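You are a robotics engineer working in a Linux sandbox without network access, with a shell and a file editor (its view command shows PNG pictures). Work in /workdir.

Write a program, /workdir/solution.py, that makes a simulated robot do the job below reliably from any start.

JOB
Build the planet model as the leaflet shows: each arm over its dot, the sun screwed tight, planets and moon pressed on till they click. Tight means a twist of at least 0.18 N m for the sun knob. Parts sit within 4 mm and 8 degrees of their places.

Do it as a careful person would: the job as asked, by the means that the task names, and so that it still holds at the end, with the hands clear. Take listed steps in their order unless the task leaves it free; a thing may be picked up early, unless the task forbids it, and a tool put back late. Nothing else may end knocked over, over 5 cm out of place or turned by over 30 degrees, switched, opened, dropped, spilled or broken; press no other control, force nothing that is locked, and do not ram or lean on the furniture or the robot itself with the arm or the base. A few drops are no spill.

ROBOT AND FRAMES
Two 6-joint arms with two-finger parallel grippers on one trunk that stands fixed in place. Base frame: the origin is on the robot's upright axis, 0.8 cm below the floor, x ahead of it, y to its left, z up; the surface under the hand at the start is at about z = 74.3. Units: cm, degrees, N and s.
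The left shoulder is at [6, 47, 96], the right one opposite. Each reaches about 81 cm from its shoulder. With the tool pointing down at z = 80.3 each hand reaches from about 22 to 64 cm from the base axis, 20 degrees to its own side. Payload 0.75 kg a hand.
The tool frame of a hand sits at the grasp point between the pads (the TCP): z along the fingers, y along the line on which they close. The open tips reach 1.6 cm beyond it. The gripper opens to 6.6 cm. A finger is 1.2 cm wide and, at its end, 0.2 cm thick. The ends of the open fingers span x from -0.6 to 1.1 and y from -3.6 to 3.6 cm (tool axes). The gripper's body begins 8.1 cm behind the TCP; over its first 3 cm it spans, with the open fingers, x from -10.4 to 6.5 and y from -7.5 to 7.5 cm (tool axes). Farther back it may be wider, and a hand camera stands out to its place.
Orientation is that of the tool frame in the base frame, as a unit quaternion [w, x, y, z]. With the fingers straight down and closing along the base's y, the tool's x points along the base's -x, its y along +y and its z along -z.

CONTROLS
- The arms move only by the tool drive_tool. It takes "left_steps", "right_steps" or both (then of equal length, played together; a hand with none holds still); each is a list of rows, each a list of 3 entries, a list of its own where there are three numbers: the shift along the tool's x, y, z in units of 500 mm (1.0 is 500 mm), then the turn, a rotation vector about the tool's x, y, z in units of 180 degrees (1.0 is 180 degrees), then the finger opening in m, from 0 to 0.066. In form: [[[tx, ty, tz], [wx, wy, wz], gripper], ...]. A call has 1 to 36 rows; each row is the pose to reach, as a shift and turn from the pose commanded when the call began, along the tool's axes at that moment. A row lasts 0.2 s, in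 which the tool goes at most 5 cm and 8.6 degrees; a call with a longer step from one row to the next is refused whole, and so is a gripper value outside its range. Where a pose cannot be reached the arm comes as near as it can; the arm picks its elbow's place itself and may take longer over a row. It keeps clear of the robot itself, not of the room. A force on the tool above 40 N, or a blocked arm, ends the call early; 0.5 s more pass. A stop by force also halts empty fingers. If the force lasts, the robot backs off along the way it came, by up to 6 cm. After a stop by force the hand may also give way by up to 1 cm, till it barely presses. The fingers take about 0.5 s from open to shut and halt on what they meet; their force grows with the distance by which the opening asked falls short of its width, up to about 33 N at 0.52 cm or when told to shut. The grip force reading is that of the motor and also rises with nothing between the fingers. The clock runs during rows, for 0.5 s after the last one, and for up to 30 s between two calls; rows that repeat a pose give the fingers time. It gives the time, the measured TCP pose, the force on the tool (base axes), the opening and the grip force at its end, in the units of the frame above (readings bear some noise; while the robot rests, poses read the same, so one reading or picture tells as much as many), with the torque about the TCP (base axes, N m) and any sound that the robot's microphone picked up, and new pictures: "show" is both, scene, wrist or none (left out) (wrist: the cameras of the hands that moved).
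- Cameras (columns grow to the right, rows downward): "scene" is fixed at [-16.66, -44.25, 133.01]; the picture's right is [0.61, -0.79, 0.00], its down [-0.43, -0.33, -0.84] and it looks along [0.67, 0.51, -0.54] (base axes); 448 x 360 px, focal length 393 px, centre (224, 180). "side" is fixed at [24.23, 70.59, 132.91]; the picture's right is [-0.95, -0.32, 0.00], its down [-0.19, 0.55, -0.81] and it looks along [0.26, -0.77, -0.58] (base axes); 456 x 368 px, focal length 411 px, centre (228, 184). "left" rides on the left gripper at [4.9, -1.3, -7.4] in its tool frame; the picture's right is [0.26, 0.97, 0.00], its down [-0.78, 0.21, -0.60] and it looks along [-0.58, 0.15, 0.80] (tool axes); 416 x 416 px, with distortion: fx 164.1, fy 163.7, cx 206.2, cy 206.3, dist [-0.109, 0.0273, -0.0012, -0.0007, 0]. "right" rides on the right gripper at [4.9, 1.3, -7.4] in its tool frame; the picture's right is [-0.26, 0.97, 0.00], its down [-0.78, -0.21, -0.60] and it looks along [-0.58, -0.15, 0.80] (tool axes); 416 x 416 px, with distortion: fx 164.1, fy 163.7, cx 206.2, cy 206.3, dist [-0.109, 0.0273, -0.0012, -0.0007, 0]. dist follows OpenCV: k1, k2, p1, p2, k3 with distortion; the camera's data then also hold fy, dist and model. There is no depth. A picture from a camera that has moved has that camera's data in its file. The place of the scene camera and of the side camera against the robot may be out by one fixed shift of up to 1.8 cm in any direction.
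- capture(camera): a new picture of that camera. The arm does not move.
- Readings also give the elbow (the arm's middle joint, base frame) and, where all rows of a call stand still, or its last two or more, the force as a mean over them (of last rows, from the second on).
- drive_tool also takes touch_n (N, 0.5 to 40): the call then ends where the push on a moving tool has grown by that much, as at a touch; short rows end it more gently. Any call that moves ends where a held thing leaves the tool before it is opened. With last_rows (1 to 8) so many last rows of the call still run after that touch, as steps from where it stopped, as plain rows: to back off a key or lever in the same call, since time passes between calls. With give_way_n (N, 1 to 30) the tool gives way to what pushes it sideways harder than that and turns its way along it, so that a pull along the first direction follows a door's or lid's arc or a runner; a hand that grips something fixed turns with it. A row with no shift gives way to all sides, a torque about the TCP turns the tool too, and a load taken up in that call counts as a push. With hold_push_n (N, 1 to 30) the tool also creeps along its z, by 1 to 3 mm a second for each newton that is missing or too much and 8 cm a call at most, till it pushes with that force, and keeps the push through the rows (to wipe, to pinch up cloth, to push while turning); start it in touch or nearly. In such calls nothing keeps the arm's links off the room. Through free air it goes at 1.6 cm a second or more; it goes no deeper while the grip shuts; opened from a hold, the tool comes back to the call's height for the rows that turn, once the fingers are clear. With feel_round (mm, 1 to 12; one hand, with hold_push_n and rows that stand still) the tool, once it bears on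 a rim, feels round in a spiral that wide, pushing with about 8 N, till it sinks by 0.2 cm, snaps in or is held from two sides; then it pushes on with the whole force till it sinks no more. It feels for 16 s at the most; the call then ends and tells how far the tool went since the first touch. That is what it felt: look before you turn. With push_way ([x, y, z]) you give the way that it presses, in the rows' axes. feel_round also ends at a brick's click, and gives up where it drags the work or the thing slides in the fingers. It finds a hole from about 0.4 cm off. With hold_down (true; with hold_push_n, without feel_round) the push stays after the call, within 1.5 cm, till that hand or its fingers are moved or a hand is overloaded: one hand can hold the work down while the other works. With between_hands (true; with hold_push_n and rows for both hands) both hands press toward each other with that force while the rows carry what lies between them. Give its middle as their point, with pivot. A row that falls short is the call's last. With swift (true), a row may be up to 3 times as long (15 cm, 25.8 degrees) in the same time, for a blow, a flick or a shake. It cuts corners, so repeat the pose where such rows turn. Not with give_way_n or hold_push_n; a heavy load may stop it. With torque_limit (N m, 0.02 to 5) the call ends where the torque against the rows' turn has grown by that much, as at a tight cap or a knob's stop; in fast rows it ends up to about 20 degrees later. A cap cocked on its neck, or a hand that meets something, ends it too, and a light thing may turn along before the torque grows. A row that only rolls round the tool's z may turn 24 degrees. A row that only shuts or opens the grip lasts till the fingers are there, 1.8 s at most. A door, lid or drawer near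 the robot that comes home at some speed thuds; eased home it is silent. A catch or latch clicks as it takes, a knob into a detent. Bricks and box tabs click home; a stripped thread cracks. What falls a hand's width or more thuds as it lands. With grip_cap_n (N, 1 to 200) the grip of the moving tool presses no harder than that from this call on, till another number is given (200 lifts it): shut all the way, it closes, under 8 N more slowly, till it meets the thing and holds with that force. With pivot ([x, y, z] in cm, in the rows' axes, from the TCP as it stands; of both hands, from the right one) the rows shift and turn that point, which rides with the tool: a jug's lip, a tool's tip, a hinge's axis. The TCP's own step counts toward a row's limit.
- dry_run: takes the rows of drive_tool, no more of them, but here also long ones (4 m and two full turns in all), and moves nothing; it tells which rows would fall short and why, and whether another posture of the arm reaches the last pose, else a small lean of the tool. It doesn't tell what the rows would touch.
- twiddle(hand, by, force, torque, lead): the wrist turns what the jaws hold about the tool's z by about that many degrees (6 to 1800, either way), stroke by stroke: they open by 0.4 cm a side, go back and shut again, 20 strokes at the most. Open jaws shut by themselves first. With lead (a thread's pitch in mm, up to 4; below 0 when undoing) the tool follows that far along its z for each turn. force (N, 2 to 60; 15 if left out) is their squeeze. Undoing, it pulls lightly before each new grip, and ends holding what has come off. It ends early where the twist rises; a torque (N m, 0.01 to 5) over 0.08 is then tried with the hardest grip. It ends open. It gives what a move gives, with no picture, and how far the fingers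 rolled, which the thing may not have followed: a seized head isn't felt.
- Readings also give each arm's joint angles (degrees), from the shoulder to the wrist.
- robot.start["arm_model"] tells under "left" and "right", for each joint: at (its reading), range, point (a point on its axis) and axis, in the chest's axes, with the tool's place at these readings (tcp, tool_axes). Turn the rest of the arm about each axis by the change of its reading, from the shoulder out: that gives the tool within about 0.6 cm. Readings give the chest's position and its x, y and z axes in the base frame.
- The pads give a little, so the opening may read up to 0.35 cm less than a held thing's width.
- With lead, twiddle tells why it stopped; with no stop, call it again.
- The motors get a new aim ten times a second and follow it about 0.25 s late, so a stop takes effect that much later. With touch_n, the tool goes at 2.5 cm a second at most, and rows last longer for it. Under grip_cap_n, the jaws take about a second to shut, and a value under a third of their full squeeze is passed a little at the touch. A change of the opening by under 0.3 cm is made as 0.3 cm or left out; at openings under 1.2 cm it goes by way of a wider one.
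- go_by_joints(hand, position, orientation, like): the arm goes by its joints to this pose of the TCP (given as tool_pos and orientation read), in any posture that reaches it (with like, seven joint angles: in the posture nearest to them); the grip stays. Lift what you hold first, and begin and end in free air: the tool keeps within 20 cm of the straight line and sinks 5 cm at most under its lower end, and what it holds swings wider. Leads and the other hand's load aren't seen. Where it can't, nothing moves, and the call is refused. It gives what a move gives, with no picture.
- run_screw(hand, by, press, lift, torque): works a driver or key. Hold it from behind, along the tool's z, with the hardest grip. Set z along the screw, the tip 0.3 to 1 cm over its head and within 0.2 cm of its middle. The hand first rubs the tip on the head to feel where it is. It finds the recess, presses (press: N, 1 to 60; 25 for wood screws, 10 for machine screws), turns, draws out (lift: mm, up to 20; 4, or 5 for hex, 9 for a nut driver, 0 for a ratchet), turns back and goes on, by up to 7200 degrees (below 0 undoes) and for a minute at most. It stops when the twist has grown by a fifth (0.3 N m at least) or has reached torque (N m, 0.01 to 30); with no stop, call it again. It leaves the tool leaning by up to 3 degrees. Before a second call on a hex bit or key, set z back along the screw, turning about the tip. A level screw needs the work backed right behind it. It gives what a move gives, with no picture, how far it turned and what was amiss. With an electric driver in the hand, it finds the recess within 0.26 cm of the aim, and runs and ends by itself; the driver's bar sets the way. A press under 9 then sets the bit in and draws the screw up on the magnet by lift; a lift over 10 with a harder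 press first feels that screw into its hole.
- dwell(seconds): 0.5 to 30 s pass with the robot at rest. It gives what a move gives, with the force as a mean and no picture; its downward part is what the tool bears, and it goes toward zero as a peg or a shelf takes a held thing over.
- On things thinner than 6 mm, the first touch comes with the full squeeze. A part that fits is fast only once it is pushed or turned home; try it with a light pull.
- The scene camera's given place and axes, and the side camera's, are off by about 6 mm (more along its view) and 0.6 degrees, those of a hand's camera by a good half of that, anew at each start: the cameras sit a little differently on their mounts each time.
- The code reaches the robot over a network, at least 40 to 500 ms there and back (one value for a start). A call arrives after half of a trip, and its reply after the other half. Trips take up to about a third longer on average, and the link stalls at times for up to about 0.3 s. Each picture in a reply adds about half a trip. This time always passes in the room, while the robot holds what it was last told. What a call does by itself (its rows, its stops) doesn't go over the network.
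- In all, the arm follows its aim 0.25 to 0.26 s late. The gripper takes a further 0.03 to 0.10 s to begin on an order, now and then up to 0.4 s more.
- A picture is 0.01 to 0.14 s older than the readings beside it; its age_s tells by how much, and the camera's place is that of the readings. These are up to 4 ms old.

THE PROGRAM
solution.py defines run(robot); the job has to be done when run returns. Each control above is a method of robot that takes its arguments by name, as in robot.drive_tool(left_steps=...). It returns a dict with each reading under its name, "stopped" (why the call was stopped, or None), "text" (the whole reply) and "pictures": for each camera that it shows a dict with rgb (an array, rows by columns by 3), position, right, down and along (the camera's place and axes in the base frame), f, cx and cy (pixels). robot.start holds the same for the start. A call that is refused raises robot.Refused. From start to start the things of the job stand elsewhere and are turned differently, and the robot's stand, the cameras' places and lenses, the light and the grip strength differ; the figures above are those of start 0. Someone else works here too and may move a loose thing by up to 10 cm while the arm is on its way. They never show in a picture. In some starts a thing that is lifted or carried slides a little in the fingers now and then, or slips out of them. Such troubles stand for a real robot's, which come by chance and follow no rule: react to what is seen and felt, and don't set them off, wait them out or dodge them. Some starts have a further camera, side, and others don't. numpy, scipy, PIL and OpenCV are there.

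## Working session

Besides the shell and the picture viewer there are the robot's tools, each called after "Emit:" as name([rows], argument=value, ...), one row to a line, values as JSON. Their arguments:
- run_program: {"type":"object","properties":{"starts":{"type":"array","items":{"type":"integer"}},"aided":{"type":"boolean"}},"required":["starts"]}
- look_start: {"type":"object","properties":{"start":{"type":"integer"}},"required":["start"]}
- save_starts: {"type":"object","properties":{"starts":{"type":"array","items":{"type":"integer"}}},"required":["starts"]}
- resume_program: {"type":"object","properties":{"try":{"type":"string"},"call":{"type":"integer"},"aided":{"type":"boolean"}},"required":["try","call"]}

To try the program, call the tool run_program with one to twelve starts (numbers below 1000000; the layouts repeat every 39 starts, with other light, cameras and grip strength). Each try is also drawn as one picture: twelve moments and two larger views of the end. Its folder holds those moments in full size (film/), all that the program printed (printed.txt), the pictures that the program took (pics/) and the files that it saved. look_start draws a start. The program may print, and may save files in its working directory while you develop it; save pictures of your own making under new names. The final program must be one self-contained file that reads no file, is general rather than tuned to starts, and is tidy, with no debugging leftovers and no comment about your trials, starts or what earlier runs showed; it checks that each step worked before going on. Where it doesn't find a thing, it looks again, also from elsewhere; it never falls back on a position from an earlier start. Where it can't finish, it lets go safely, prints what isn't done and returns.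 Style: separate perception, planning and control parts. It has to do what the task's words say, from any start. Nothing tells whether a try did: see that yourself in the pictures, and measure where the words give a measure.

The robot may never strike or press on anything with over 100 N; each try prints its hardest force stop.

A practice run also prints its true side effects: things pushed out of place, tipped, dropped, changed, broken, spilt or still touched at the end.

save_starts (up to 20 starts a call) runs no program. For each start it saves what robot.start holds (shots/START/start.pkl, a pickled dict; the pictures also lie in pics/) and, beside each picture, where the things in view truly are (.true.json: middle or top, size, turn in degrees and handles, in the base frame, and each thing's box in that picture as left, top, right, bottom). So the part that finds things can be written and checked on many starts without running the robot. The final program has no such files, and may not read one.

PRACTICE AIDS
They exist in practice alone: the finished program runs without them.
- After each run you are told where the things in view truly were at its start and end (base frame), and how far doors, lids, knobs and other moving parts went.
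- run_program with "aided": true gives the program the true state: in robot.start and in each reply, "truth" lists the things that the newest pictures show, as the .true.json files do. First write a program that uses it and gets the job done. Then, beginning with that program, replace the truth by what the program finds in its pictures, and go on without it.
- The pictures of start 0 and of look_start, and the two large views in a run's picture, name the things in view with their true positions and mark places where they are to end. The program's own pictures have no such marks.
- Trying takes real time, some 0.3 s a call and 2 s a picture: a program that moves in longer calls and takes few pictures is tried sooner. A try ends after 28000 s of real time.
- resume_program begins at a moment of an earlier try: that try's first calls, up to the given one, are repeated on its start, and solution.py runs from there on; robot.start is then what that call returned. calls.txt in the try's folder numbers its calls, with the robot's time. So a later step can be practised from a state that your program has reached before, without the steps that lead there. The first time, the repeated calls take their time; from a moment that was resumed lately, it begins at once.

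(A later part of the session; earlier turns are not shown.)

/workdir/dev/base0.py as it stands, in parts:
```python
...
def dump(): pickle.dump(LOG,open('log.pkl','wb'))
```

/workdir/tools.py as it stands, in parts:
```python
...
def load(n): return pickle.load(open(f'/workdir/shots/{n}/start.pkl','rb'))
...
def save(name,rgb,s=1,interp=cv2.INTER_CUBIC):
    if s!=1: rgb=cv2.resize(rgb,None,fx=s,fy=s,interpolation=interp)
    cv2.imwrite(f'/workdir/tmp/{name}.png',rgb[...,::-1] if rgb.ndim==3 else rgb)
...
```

View /workdir/tmp/a.png

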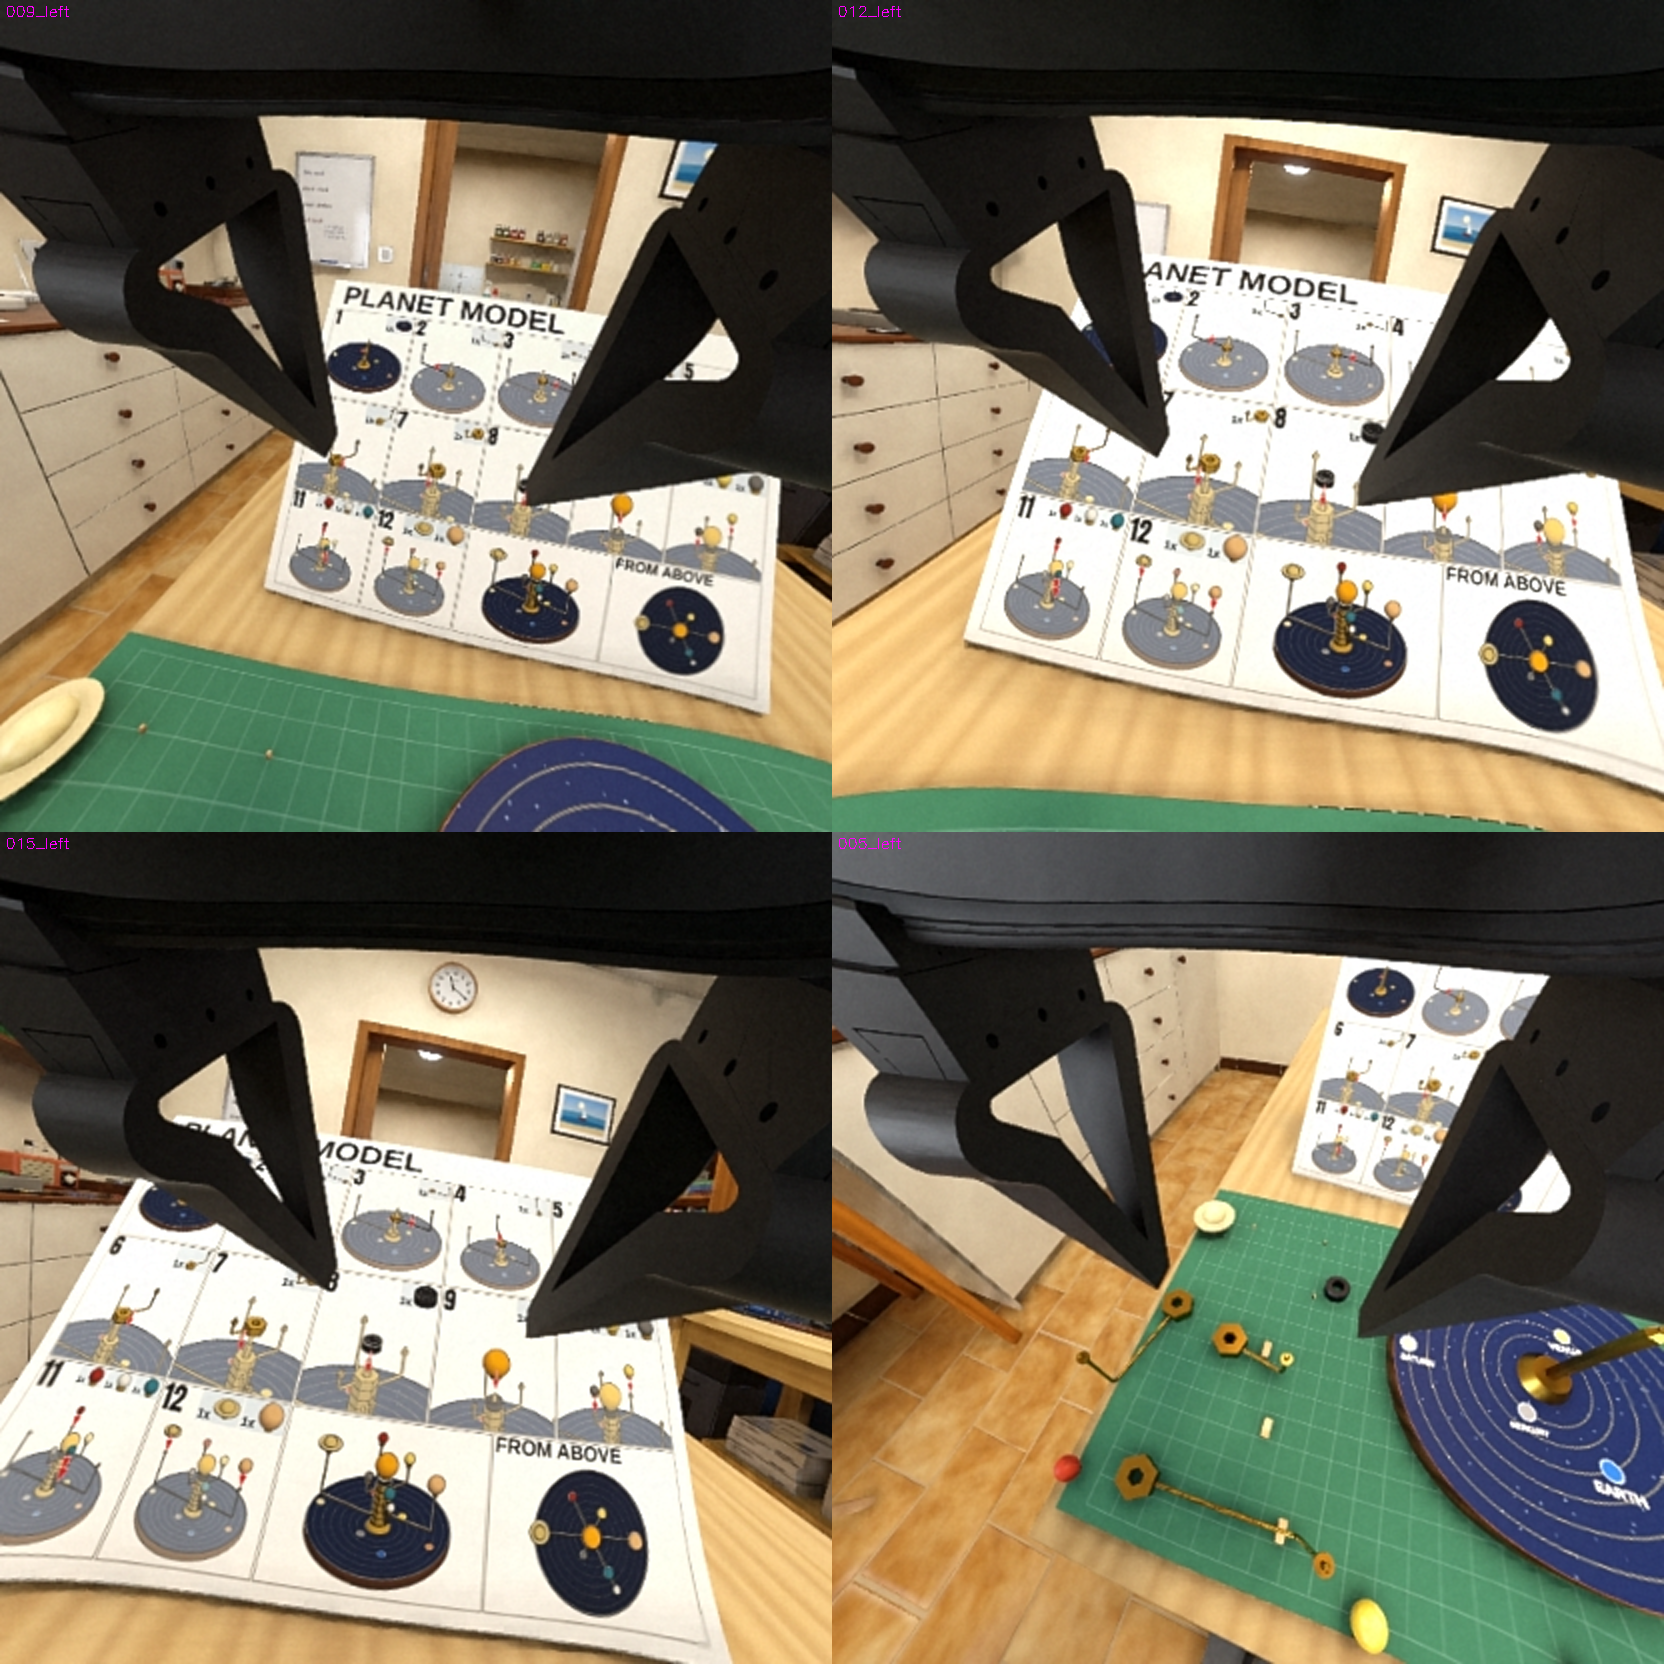

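View /workdir/tmp/b.png

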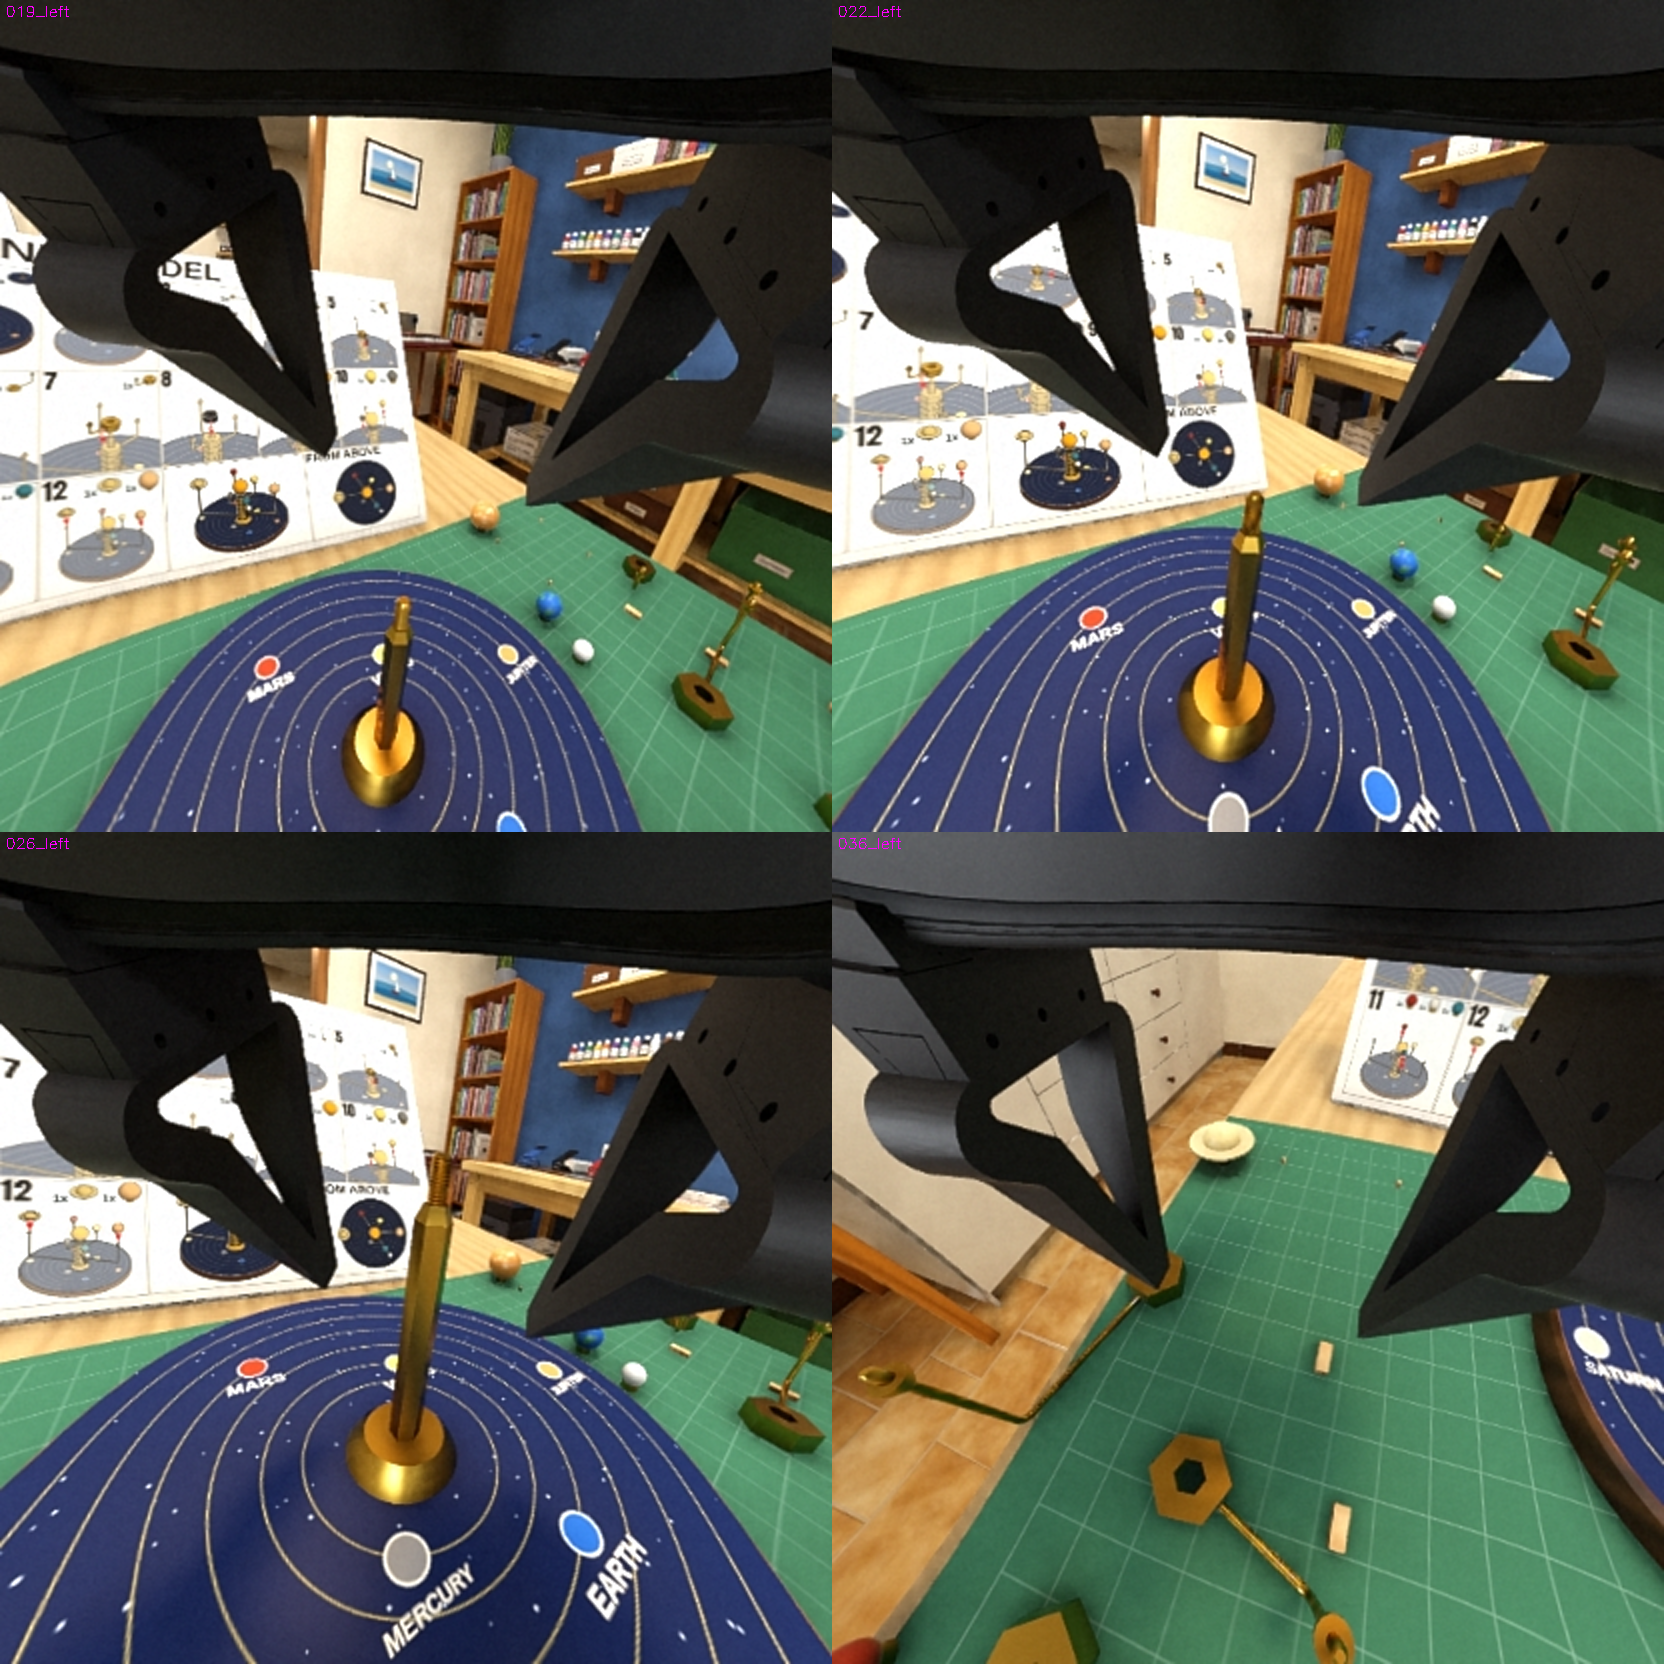

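View /workdir/tmp/c.png

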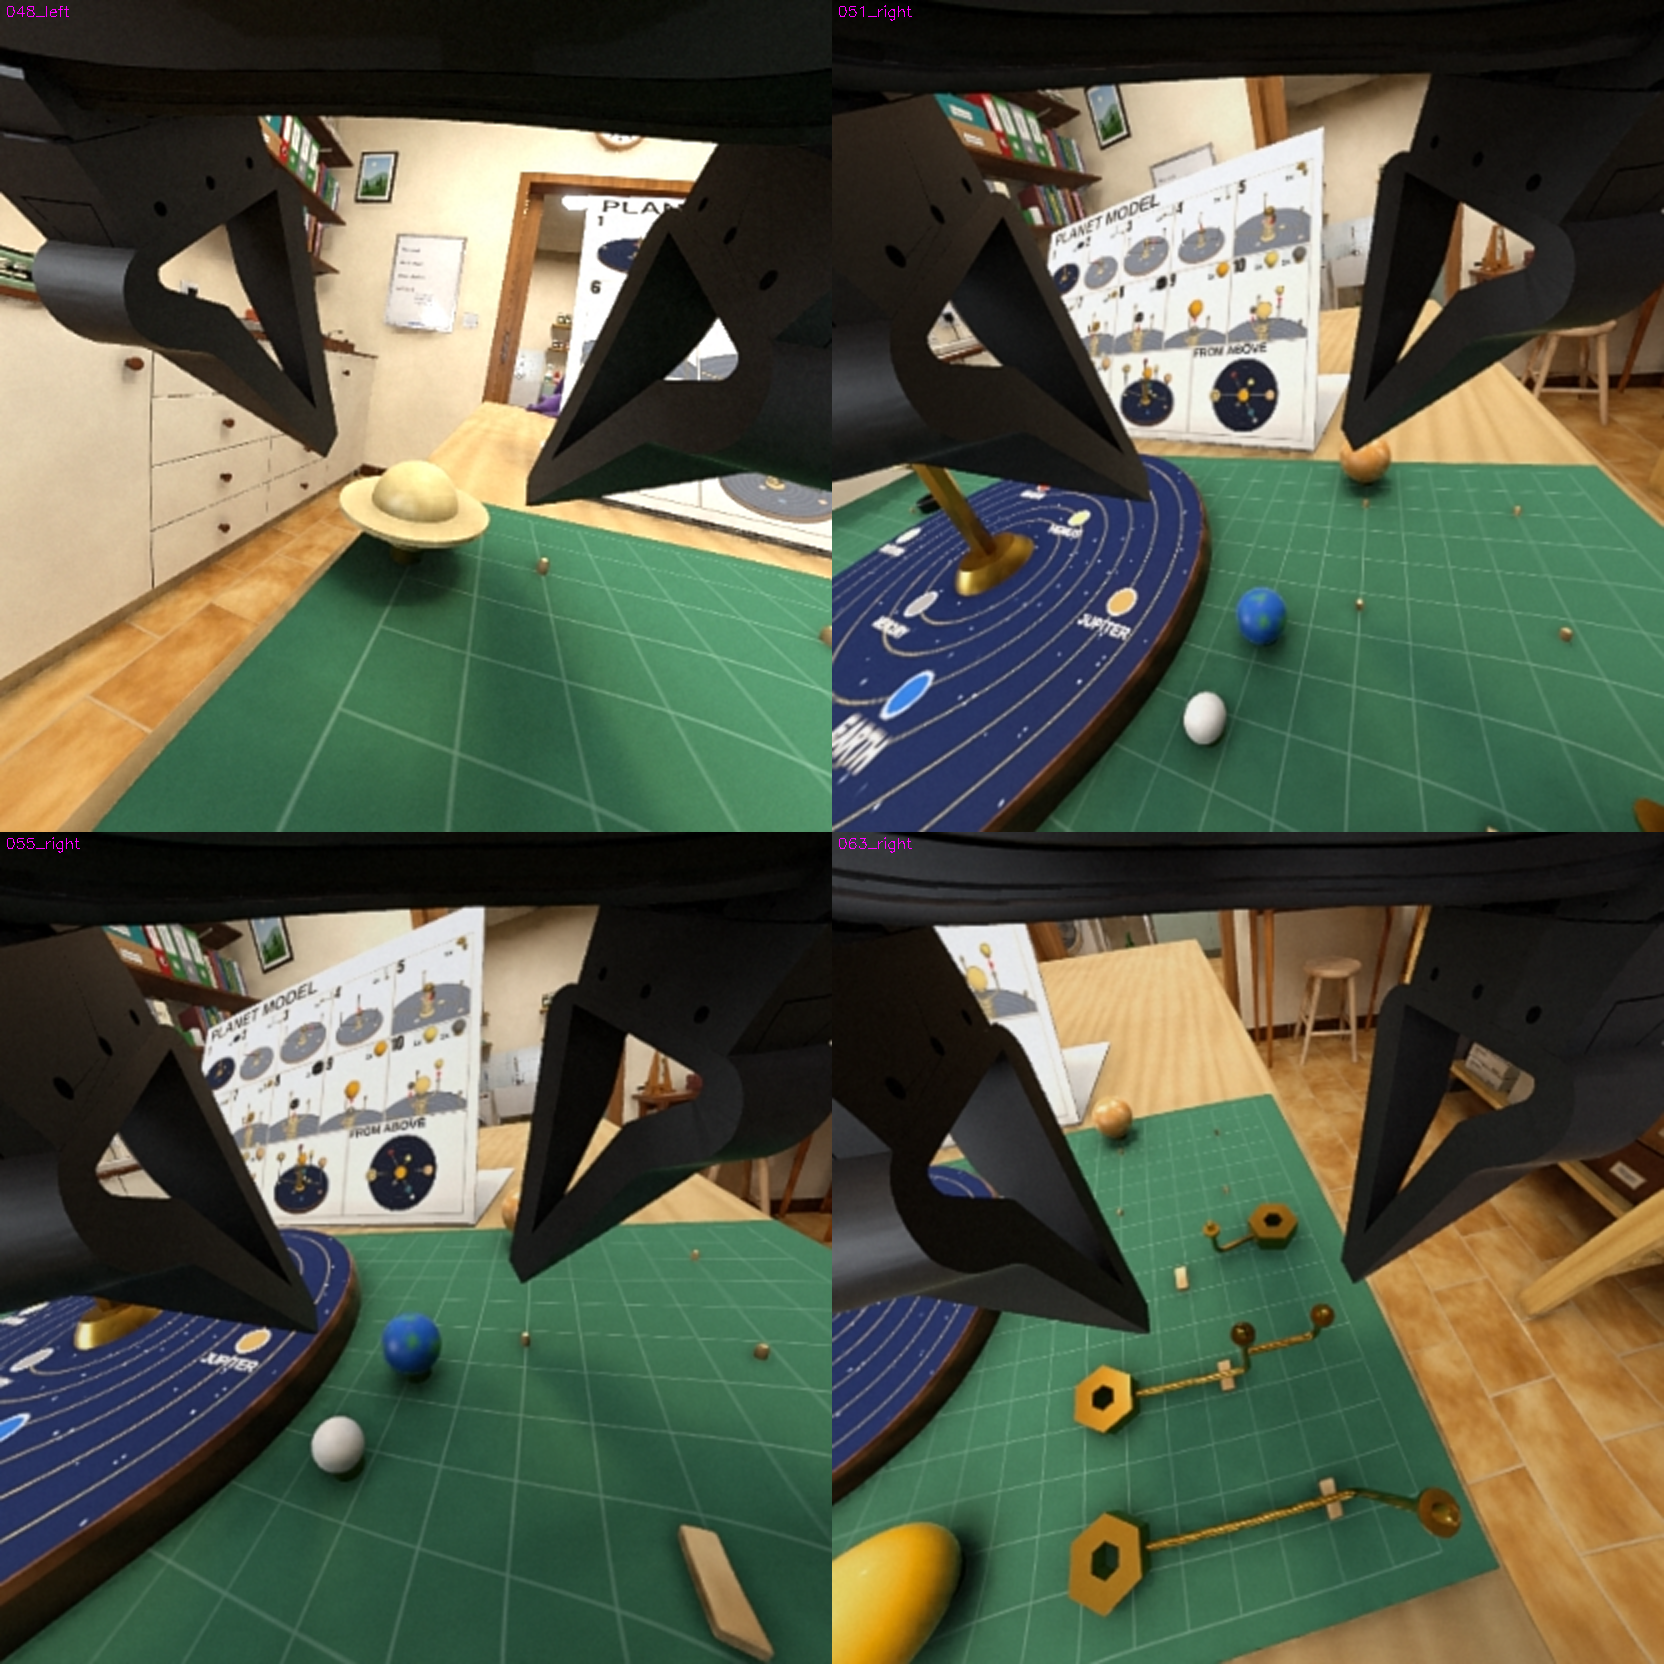

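```bash
cd /workdir; cat > dev/v0.py <<'EOF'
import sys; sys.path.insert(0,'/workdir')
from tools import *
from scipy.spatial.transform import Rotation as Rot
from scipy import ndimage as ndi
from scipy.optimize import least_squares
class Cam:
    def __init__(s,p):
        s.rgb=p['rgb'];s.p=np.array(p['position'],float)
        s.R=Rot.from_matrix(np.array([p['right'],p['down'],p['along']]).T).as_matrix()
        s.f=np.array([p['f'],p.get('fy',p['f'])]);s.c=np.array([p['cx'],p['cy']]);s.d=np.array(p.get('dist',np.zeros(5)),float)
        s.p0=s.p.copy();s.R0=s.R.copy()
    def pix(s,X):
        z=np.maximum(X[...,2],1e-3);x=X[...,0]/z;y=X[...,1]/z;r=x*x+y*y;k1,k2,p1,p2,k3=s.d
        g=1+r*(k1+r*(k2+r*k3))
        return np.stack([x*g+2*p1*x*y+p2*(r+2*x*x),y*g+p1*(r+2*y*y)+2*p2*x*y],-1)*s.f+s.c
    def proj(s,X): return s.pix((np.asarray(X,float)-s.p)@s.R)
    def rays(s,uv):
        uv=np.asarray(uv,float);t=(uv-s.c)/s.f;q=t.copy();k1,k2,p1,p2,k3=s.d
        for i in range(25):
            x,y=q[...,0],q[...,1];r=x*x+y*y;g=1+r*(k1+r*(k2+r*k3))
            q=(t-np.stack([2*p1*x*y+p2*(r+2*x*x),p1*(r+2*y*y)+2*p2*x*y],-1))/g[...,None]
        return np.concatenate([q,np.ones_like(q[...,:1])],-1)
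    def onz(s,uv,z):
        d=s.rays(uv)@s.R.T; return s.p+d*((z-s.p[2])/d[...,2])[...,None]
    def top(s,x0,x1,y0,y1,z,res):
        X,Y=np.meshgrid(np.arange(x1,x0,-res),np.arange(y1,y0,-res),indexing='ij')
        uv=s.proj(np.stack([X,Y,X*0+z],-1)).astype('f')
        return cv2.remap(s.rgb,uv[...,0],uv[...,1],cv2.INTER_CUBIC)
def green(rgb):
    a=cv2.GaussianBlur(rgb.astype('f'),(0,0),0.8)+4;r,g,b=a[...,0],a[...,1],a[...,2]
    return (g>1.2*r)&(g>1.1*b)&(b>0.42*g)&(g>30)
def ridges(cam,mask,thr=0.006,sig=1.1):
    I=np.log(cam.rgb.astype('f').sum(-1)+20)
    D=lambda a,b: ndi.gaussian_filter(I,sig,order=(b,a))
    ix,iy,xx,xy,yy=D(1,0),D(0,1),D(2,0),D(1,1),D(0,2)
    rt=np.sqrt((xx-yy)**2/4+xy**2);l1=(xx+yy)/2-rt;l2=(xx+yy)/2+rt
    w=np.maximum(-l1,0)*mask
    a=0.5*np.arctan2(cv2.GaussianBlur(-2*xy*w,(0,0),2),cv2.GaussianBlur(-(xx-yy)*w,(0,0),2))
    nx,ny=np.cos(a),np.sin(a);cur=xx*nx*nx+2*xy*nx*ny+yy*ny*ny
    t=-(ix*nx+iy*ny)/np.minimum(cur,-1e-6)
    ok=mask&(cur<-thr)&(np.abs(l2)<0.5*-l1)&(np.abs(t*nx)<0.55)&(np.abs(t*ny)<0.55)
    v,u=np.nonzero(ok)
    return np.stack([u+(t*nx)[ok],v+(t*ny)[ok]],-1),np.stack([nx[ok],ny[ok]],-1),-cur[ok]
def getlog(run): return pickle.load(open(f'/workdir/runs/{run}/log.pkl','rb'))
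EOF
cat > dev/t1.py <<'EOF'
from v0 import *
L=getlog('004_start0')
caps=[(e[1],e[4]['pictures'][e[1]]) for e in L if e[0]=='cap' and e[1]!='scene']
s=load(0); caps=[('left',s['pictures']['left']),('right',s['pictures']['right'])]+caps
ims=[]
for side,p in caps:
    c=Cam(p); m=cv2.erode(cv2.morphologyEx(green(c.rgb).astype('u1'),cv2.MORPH_CLOSE,np.ones((3,3))),np.ones((7,7)))>0
    uv,n,w=ridges(c,m)
    r=c.rays(uv);r2=c.rays(uv+n[:,::-1]*[1,-1]*0.5);N=np.cross(r,r2);N/=np.linalg.norm(N,axis=1)[:,None]
    Y=Rot.from_euler('z',5,degrees=True).as_matrix()
    R=Y@c.R
    for sc in [0.12,0.08,0.05,0.03,0.03,0.02,0.02,0.02]:
        W=N@R.T;k=(np.abs(W[:,1])<np.abs(W[:,0])).astype(int);e=W[np.arange(len(W)),k];J=np.cross(W,np.eye(3)[k]);ww=1/(1+(e/sc)**2)**2
        R=Rot.from_rotvec(-np.linalg.solve(J.T@(J*ww[:,None]),J.T@(e*ww))).as_matrix()@R
    d=r@R.T;ok=(np.abs(e)<0.05)&(d[:,2]<-0.35*np.linalg.norm(d,axis=1));q=(d[:,:2]/-d[:,2:])[np.arange(len(d)),1-k]
    h0=c.p[2]-75.1;out=[]
    for a in (0,1):
        hs=np.linspace(0.3,0.7,800)*h0;F=np.exp(2j*np.pi*hs[:,None]*q[ok&(k==1-a)]).mean(1);i=np.abs(F).argmax();out+=[hs[i],abs(F[i]),h0/hs[i]]
    print(side,len(uv),np.round(np.degrees(Rot.from_matrix(Y.T@R@c.R.T).as_rotvec()),2),np.round(np.degrees(Rot.from_matrix(c.R.T@Y.T@R).as_rotvec()),2),round(h0,2),np.round(out,3))
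    c.R=R;c.p=Y@c.p
    ims.append(c.top(20,70,-45,45,75.1,0.08))
save('a',np.vstack([ims[0],ims[2]]))
EOF
cd dev; python3 t1.py
```

```text
left 3656 [-1.53 -1.62 -2.03] [-1.24 -2.7   0.51] 31.33 [15.014  0.676  2.087 15.61   0.681  2.007]
right 2566 [ 3.55  0.04 -0.71] [0.94 2.38 2.56] 31.49 [16.115  0.932  1.954 16.289  0.901  1.933]
left 3415 [-0.59 -2.5  -2.62] [-2.25 -2.54  1.4 ] 27.4 [13.638  0.923  2.009 13.817  0.941  1.983]
left 2382 [ 3.11 -1.43 -2.04] [-1.26 -0.84  3.69] 26.13 [13.15   0.902  1.987 13.137  0.833  1.989]
left 515 [58.94  7.91 13.28] [ 9.51 28.59 52.96] 19.62 [5.886 0.655 3.333 8.194 0.886 2.394]Traceback (most recent call last):
  File "/workdir/dev/t1.py", line 14, in <module>
    R=Rot.from_rotvec(-np.linalg.solve(J.T@(J*ww[:,None]),J.T@(e*ww))).as_matrix()@R
                       ~~~~~~~~~~~~~~~^^^^^^^^^^^^^^^^^^^^^^^^^^^^^^^
    r = gufunc(a, b, signature=signature)
    raise LinAlgError("Singular matrix")
numpy.linalg.LinAlgError: Singular matrix
```

View /workdir/tmp/a.png

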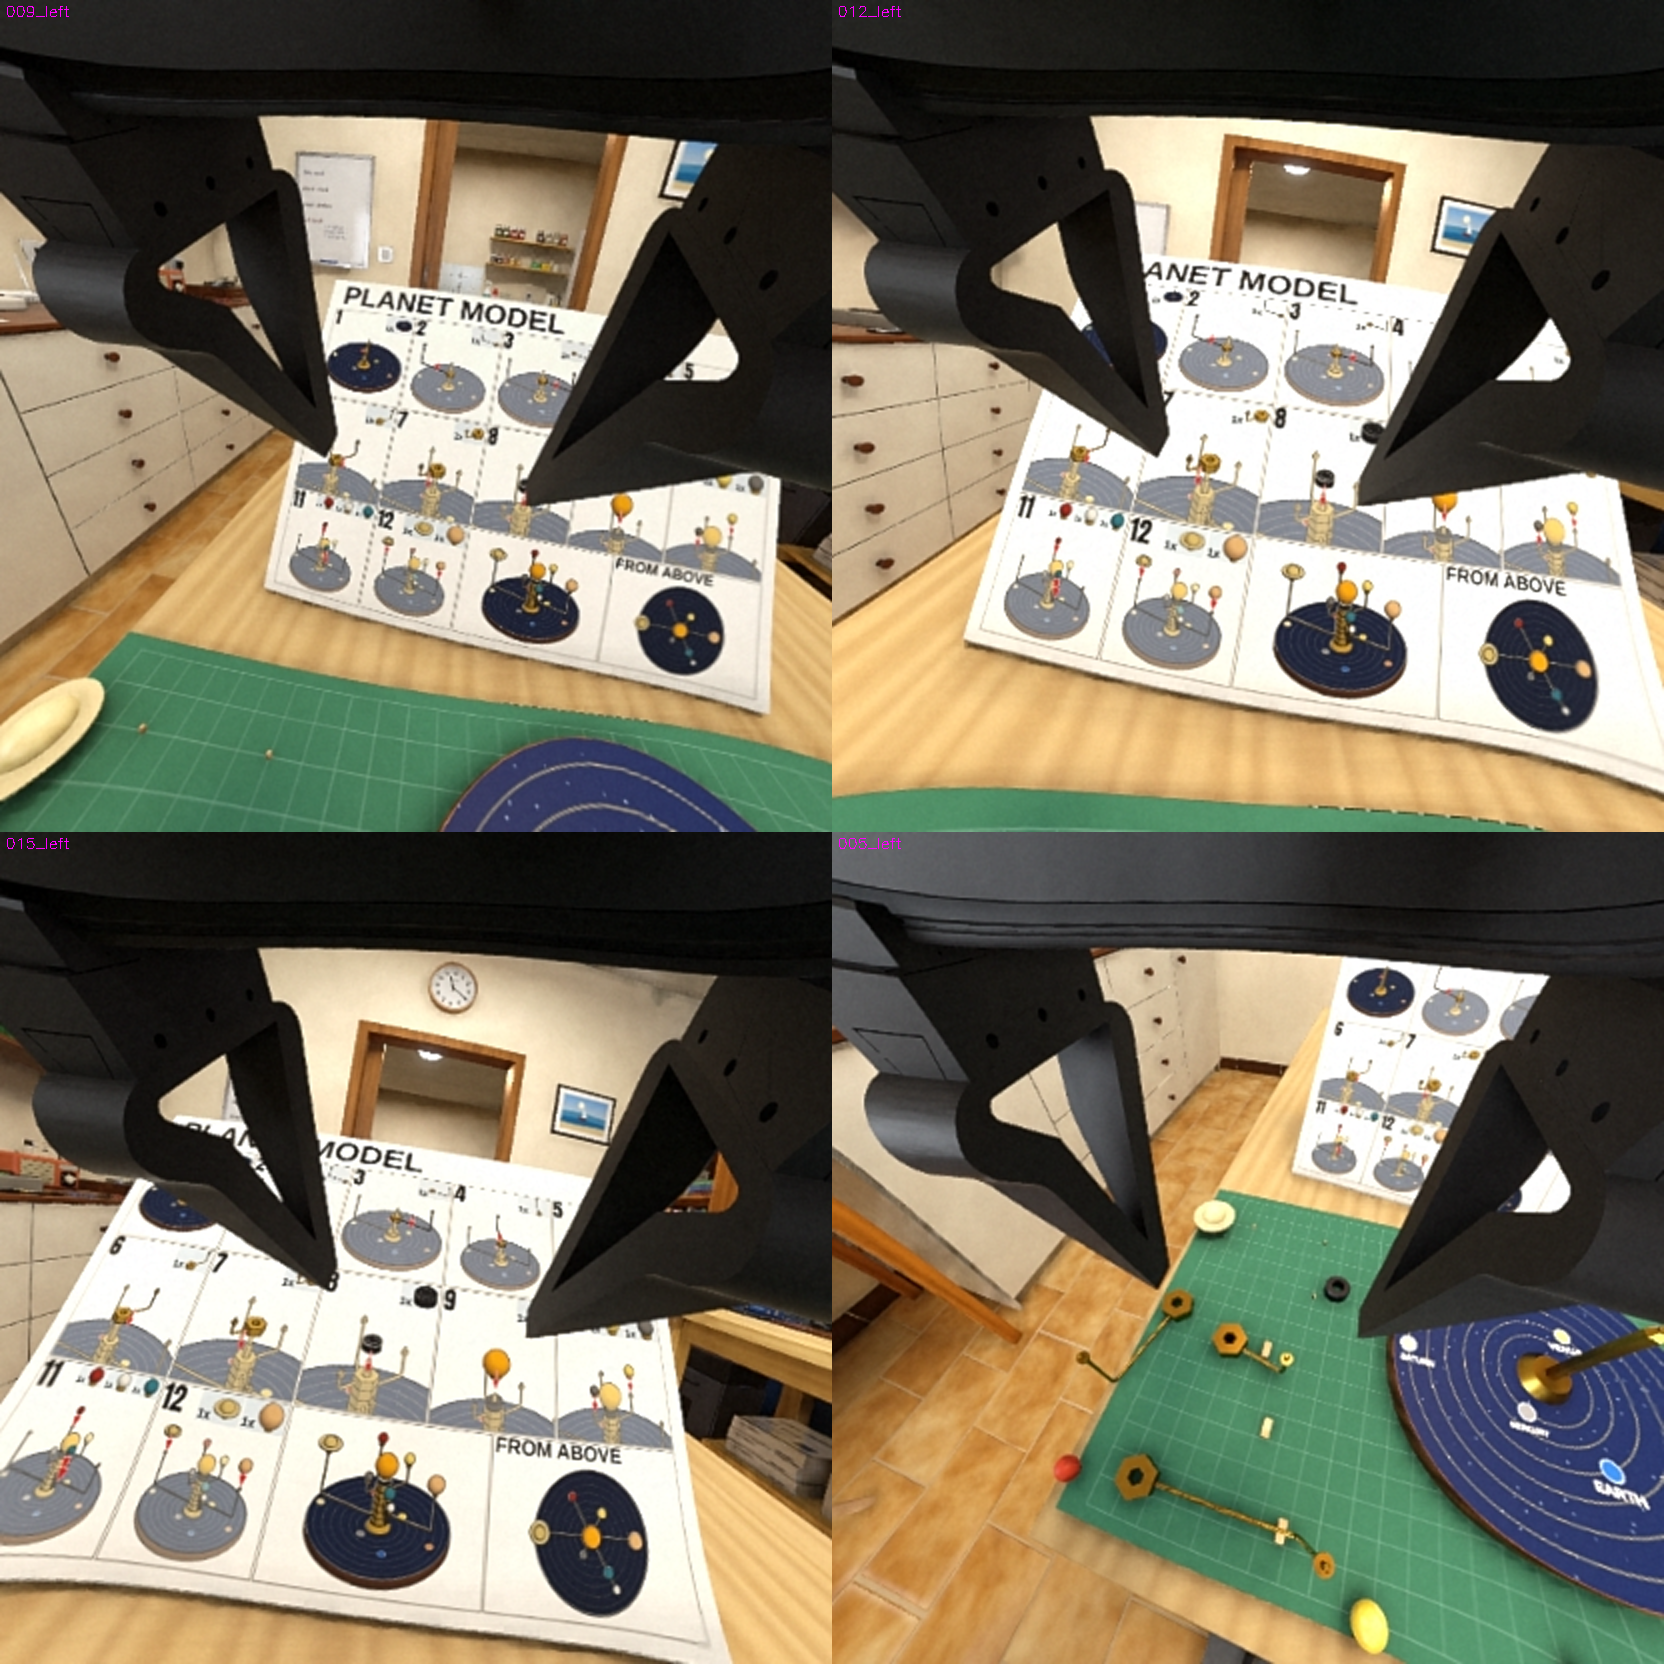

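```bash
cd /workdir/dev; cat >> v0.py <<'EOF'
def rz(a): return Rot.from_euler('z',a,degrees=True).as_matrix()
def rv(R): return np.degrees(Rot.from_matrix(R).as_rotvec())
def gridfit(c,phase=None):
    """c in mat-aligned frame with the mat at z=0"""
    m=cv2.erode(cv2.morphologyEx(green(c.rgb).astype('u1'),cv2.MORPH_CLOSE,np.ones((3,3))),np.ones((7,7)))>0
    uv,n,w=ridges(c,m)
    if len(uv)<600: return None
    r=c.rays(uv);r2=c.rays(uv+n[:,::-1]*[1,-1]*0.5);rn=c.rays(uv+n*0.5);N=np.cross(r,r2);N/=np.linalg.norm(N,axis=1)[:,None]
    R=c.R;d=r@R.T;g=d[:,2]<-0.3*np.linalg.norm(d,axis=1)
    r,rn,N=r[g],rn[g],N[g]
    for sc in [0.12,0.08,0.05,0.03,0.03,0.02,0.02,0.02]:
        W=N@R.T;k=(np.abs(W[:,1])<np.abs(W[:,0])).astype(int);e=W[np.arange(len(W)),k];J=np.cross(W,np.eye(3)[k]);ww=1/(1+(e/sc)**2)**2
        R=Rot.from_rotvec(-np.linalg.solve(J.T@(J*ww[:,None])+np.eye(3),J.T@(e*ww))).as_matrix()@R
    ok=np.abs(e)<0.08;r,rn,ax=r[ok],rn[ok],1-k[ok];I=np.arange(len(r))
    d=r@R.T;q=(d[:,:2]/-d[:,2:])[I,ax]
    hs=c.p[2]+np.linspace(-2,2,160);F=[np.exp(1j*np.pi*hs[:,None]*q[ax==a]).sum(1) for a in (0,1)];i=(abs(F[0])+abs(F[1])).argmax()
    ph=np.array([-np.angle(F[a][i])/np.pi for a in (0,1)])
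    p=np.r_[c.p[:2]+(ph-c.p[:2]+1)%2-1,hs[i]]
    for sc in [1.5,1,0.7,0.5,0.4,0.4,0.4]:
        d=r@R.T;t=-p[2]/d[:,2];X=p+d*t[:,None];d2=rn@R.T;X2=p+d2*(-p[2]/d2[:,2:]);s=np.maximum(np.abs((X2-X)[I,ax])*2,1e-3)
        e=((X[I,ax]+1)%2-1)/s;G=np.eye(3)[ax];G[:,2]=-d[I,ax]/d[:,2];J=np.hstack([G,np.cross(d*t[:,None],G)])/s[:,None];ww=1/(1+(e/sc)**2)**2*(s<0.35)
        H=J.T@(J*ww[:,None]);x=-np.linalg.solve(H,J.T@(e*ww));p=p+x[:3];R=Rot.from_rotvec(x[3:]).as_matrix()@R
    c.p=p;c.R=R
    return len(e),np.median(np.abs(e)),np.sqrt(np.diag(np.linalg.inv(H)))*0.2
EOF
cat > t1.py <<'EOF'
from v0 import *
np.set_printoptions(precision=3,suppress=True,linewidth=150)
L=getlog('004_start0')
caps=[(e[1],e[4]['pictures'][e[1]]) for e in L if e[0]=='cap' and e[1]!='scene']
s=load(0); caps=[('left',s['pictures']['left']),('right',s['pictures']['right'])]+caps
ims=[];C=[]
for side,p in caps:
    c=Cam(p);Y=rz(5);c.R=Y@c.R;c.p=Y@(c.p-[46.3,-3,75.1]);c.p0=c.p;c.R0=c.R
    o=gridfit(c);C.append(c)
    print(len(C)-1,side,o,c.p-c.p0,rv(c.R@c.R0.T))
    ims.append(c.top(-22,22,-40,40,0,0.08))
pickle.dump(C,open('../tmp/C0.pkl','wb'))
save('a',np.vstack([ims[0],ims[2]]))
EOF
python3 t1.py
```

```text
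0 left (1889, np.float64(0.14659616088687258), array([0.013, 0.009, 0.004, 0.   , 0.   , 0.   ])) [ 1.831 -1.54   0.492] [ 0.399 -0.157 -2.622]
1 right (1541, np.float64(0.14541154618862273), array([0.018, 0.011, 0.007, 0.   , 0.001, 0.   ])) [-0.423 -0.471  0.519] [ 4.968  1.069 -0.868]
2 left (2165, np.float64(0.12786437171900542), array([0.013, 0.01 , 0.004, 0.   , 0.   , 0.   ])) [1.907 0.327 0.514] [ 0.756 -0.124 -2.726]
3 left (1542, np.float64(0.09536064470878253), array([0.023, 0.007, 0.009, 0.   , 0.001, 0.   ])) [-0.298  0.206  0.186] [ 1.791 -0.307 -2.222]
4 left None [0. 0. 0.] [0. 0. 0.]
5 left None [0. 0. 0.] [0. 0. 0.]
6 left (1616, np.float64(0.15198836644564356), array([0.009, 0.006, 0.004, 0.   , 0.   , 0.   ])) [ 0.056 -1.162 -0.005] [ 1.121 -1.302 -2.314]
7 left (1355, np.float64(0.9227045485957797), array([0.011, 0.009, 0.005, 0.   , 0.   , 0.   ])) [ 0.158  0.602 -1.814] [-1.549 -0.919 -2.36 ]
8 left (815, np.float64(0.31348073470606264), array([0.017, 0.013, 0.01 , 0.   , 0.001, 0.   ])) [ 0.152 -1.007 -0.557] [-0.309 -0.096 -2.088]
9 left (2591, np.float64(0.11978634974188919), array([0.008, 0.008, 0.002, 0.   , 0.   , 0.   ])) [-0.087  0.55   0.478] [ 0.173 -0.092 -2.778]
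10 left (3517, np.float64(0.12675867047350822), array([0.003, 0.003, 0.001, 0.   , 0.   , 0.   ])) [-0.143  0.398  0.414] [ 0.396 -0.148 -2.878]
11 left (3266, np.float64(0.13456645320846417), array([0.001, 0.001, 0.001, 0.   , 0.   , 0.   ])) [-0.302  0.325  0.03 ] [ 1.632 -0.263 -2.472]
12 left (1992, np.float64(0.09881684146008418), array([0.001, 0.002, 0.002, 0.   , 0.   , 0.   ])) [-0.234  0.129 -0.056] [ 2.025 -0.    -2.14 ]
13 right (2770, np.float64(0.12723526738829838), array([0.003, 0.003, 0.002, 0.   , 0.   , 0.   ])) [-0.002  0.988  0.077] [ 2.849  1.649 -3.128]
14 right (3365, np.float64(0.14592245064949466), array([0.001, 0.002, 0.001, 0.   , 0.   , 0.   ])) [0.097 0.968 0.045] [ 2.316  1.388 -3.655]
15 right (2771, np.float64(0.1442311618204122), array([0.004, 0.004, 0.002, 0.   , 0.   , 0.   ])) [-0.237 -0.2    0.476] [ 3.584  1.541 -3.323]
```

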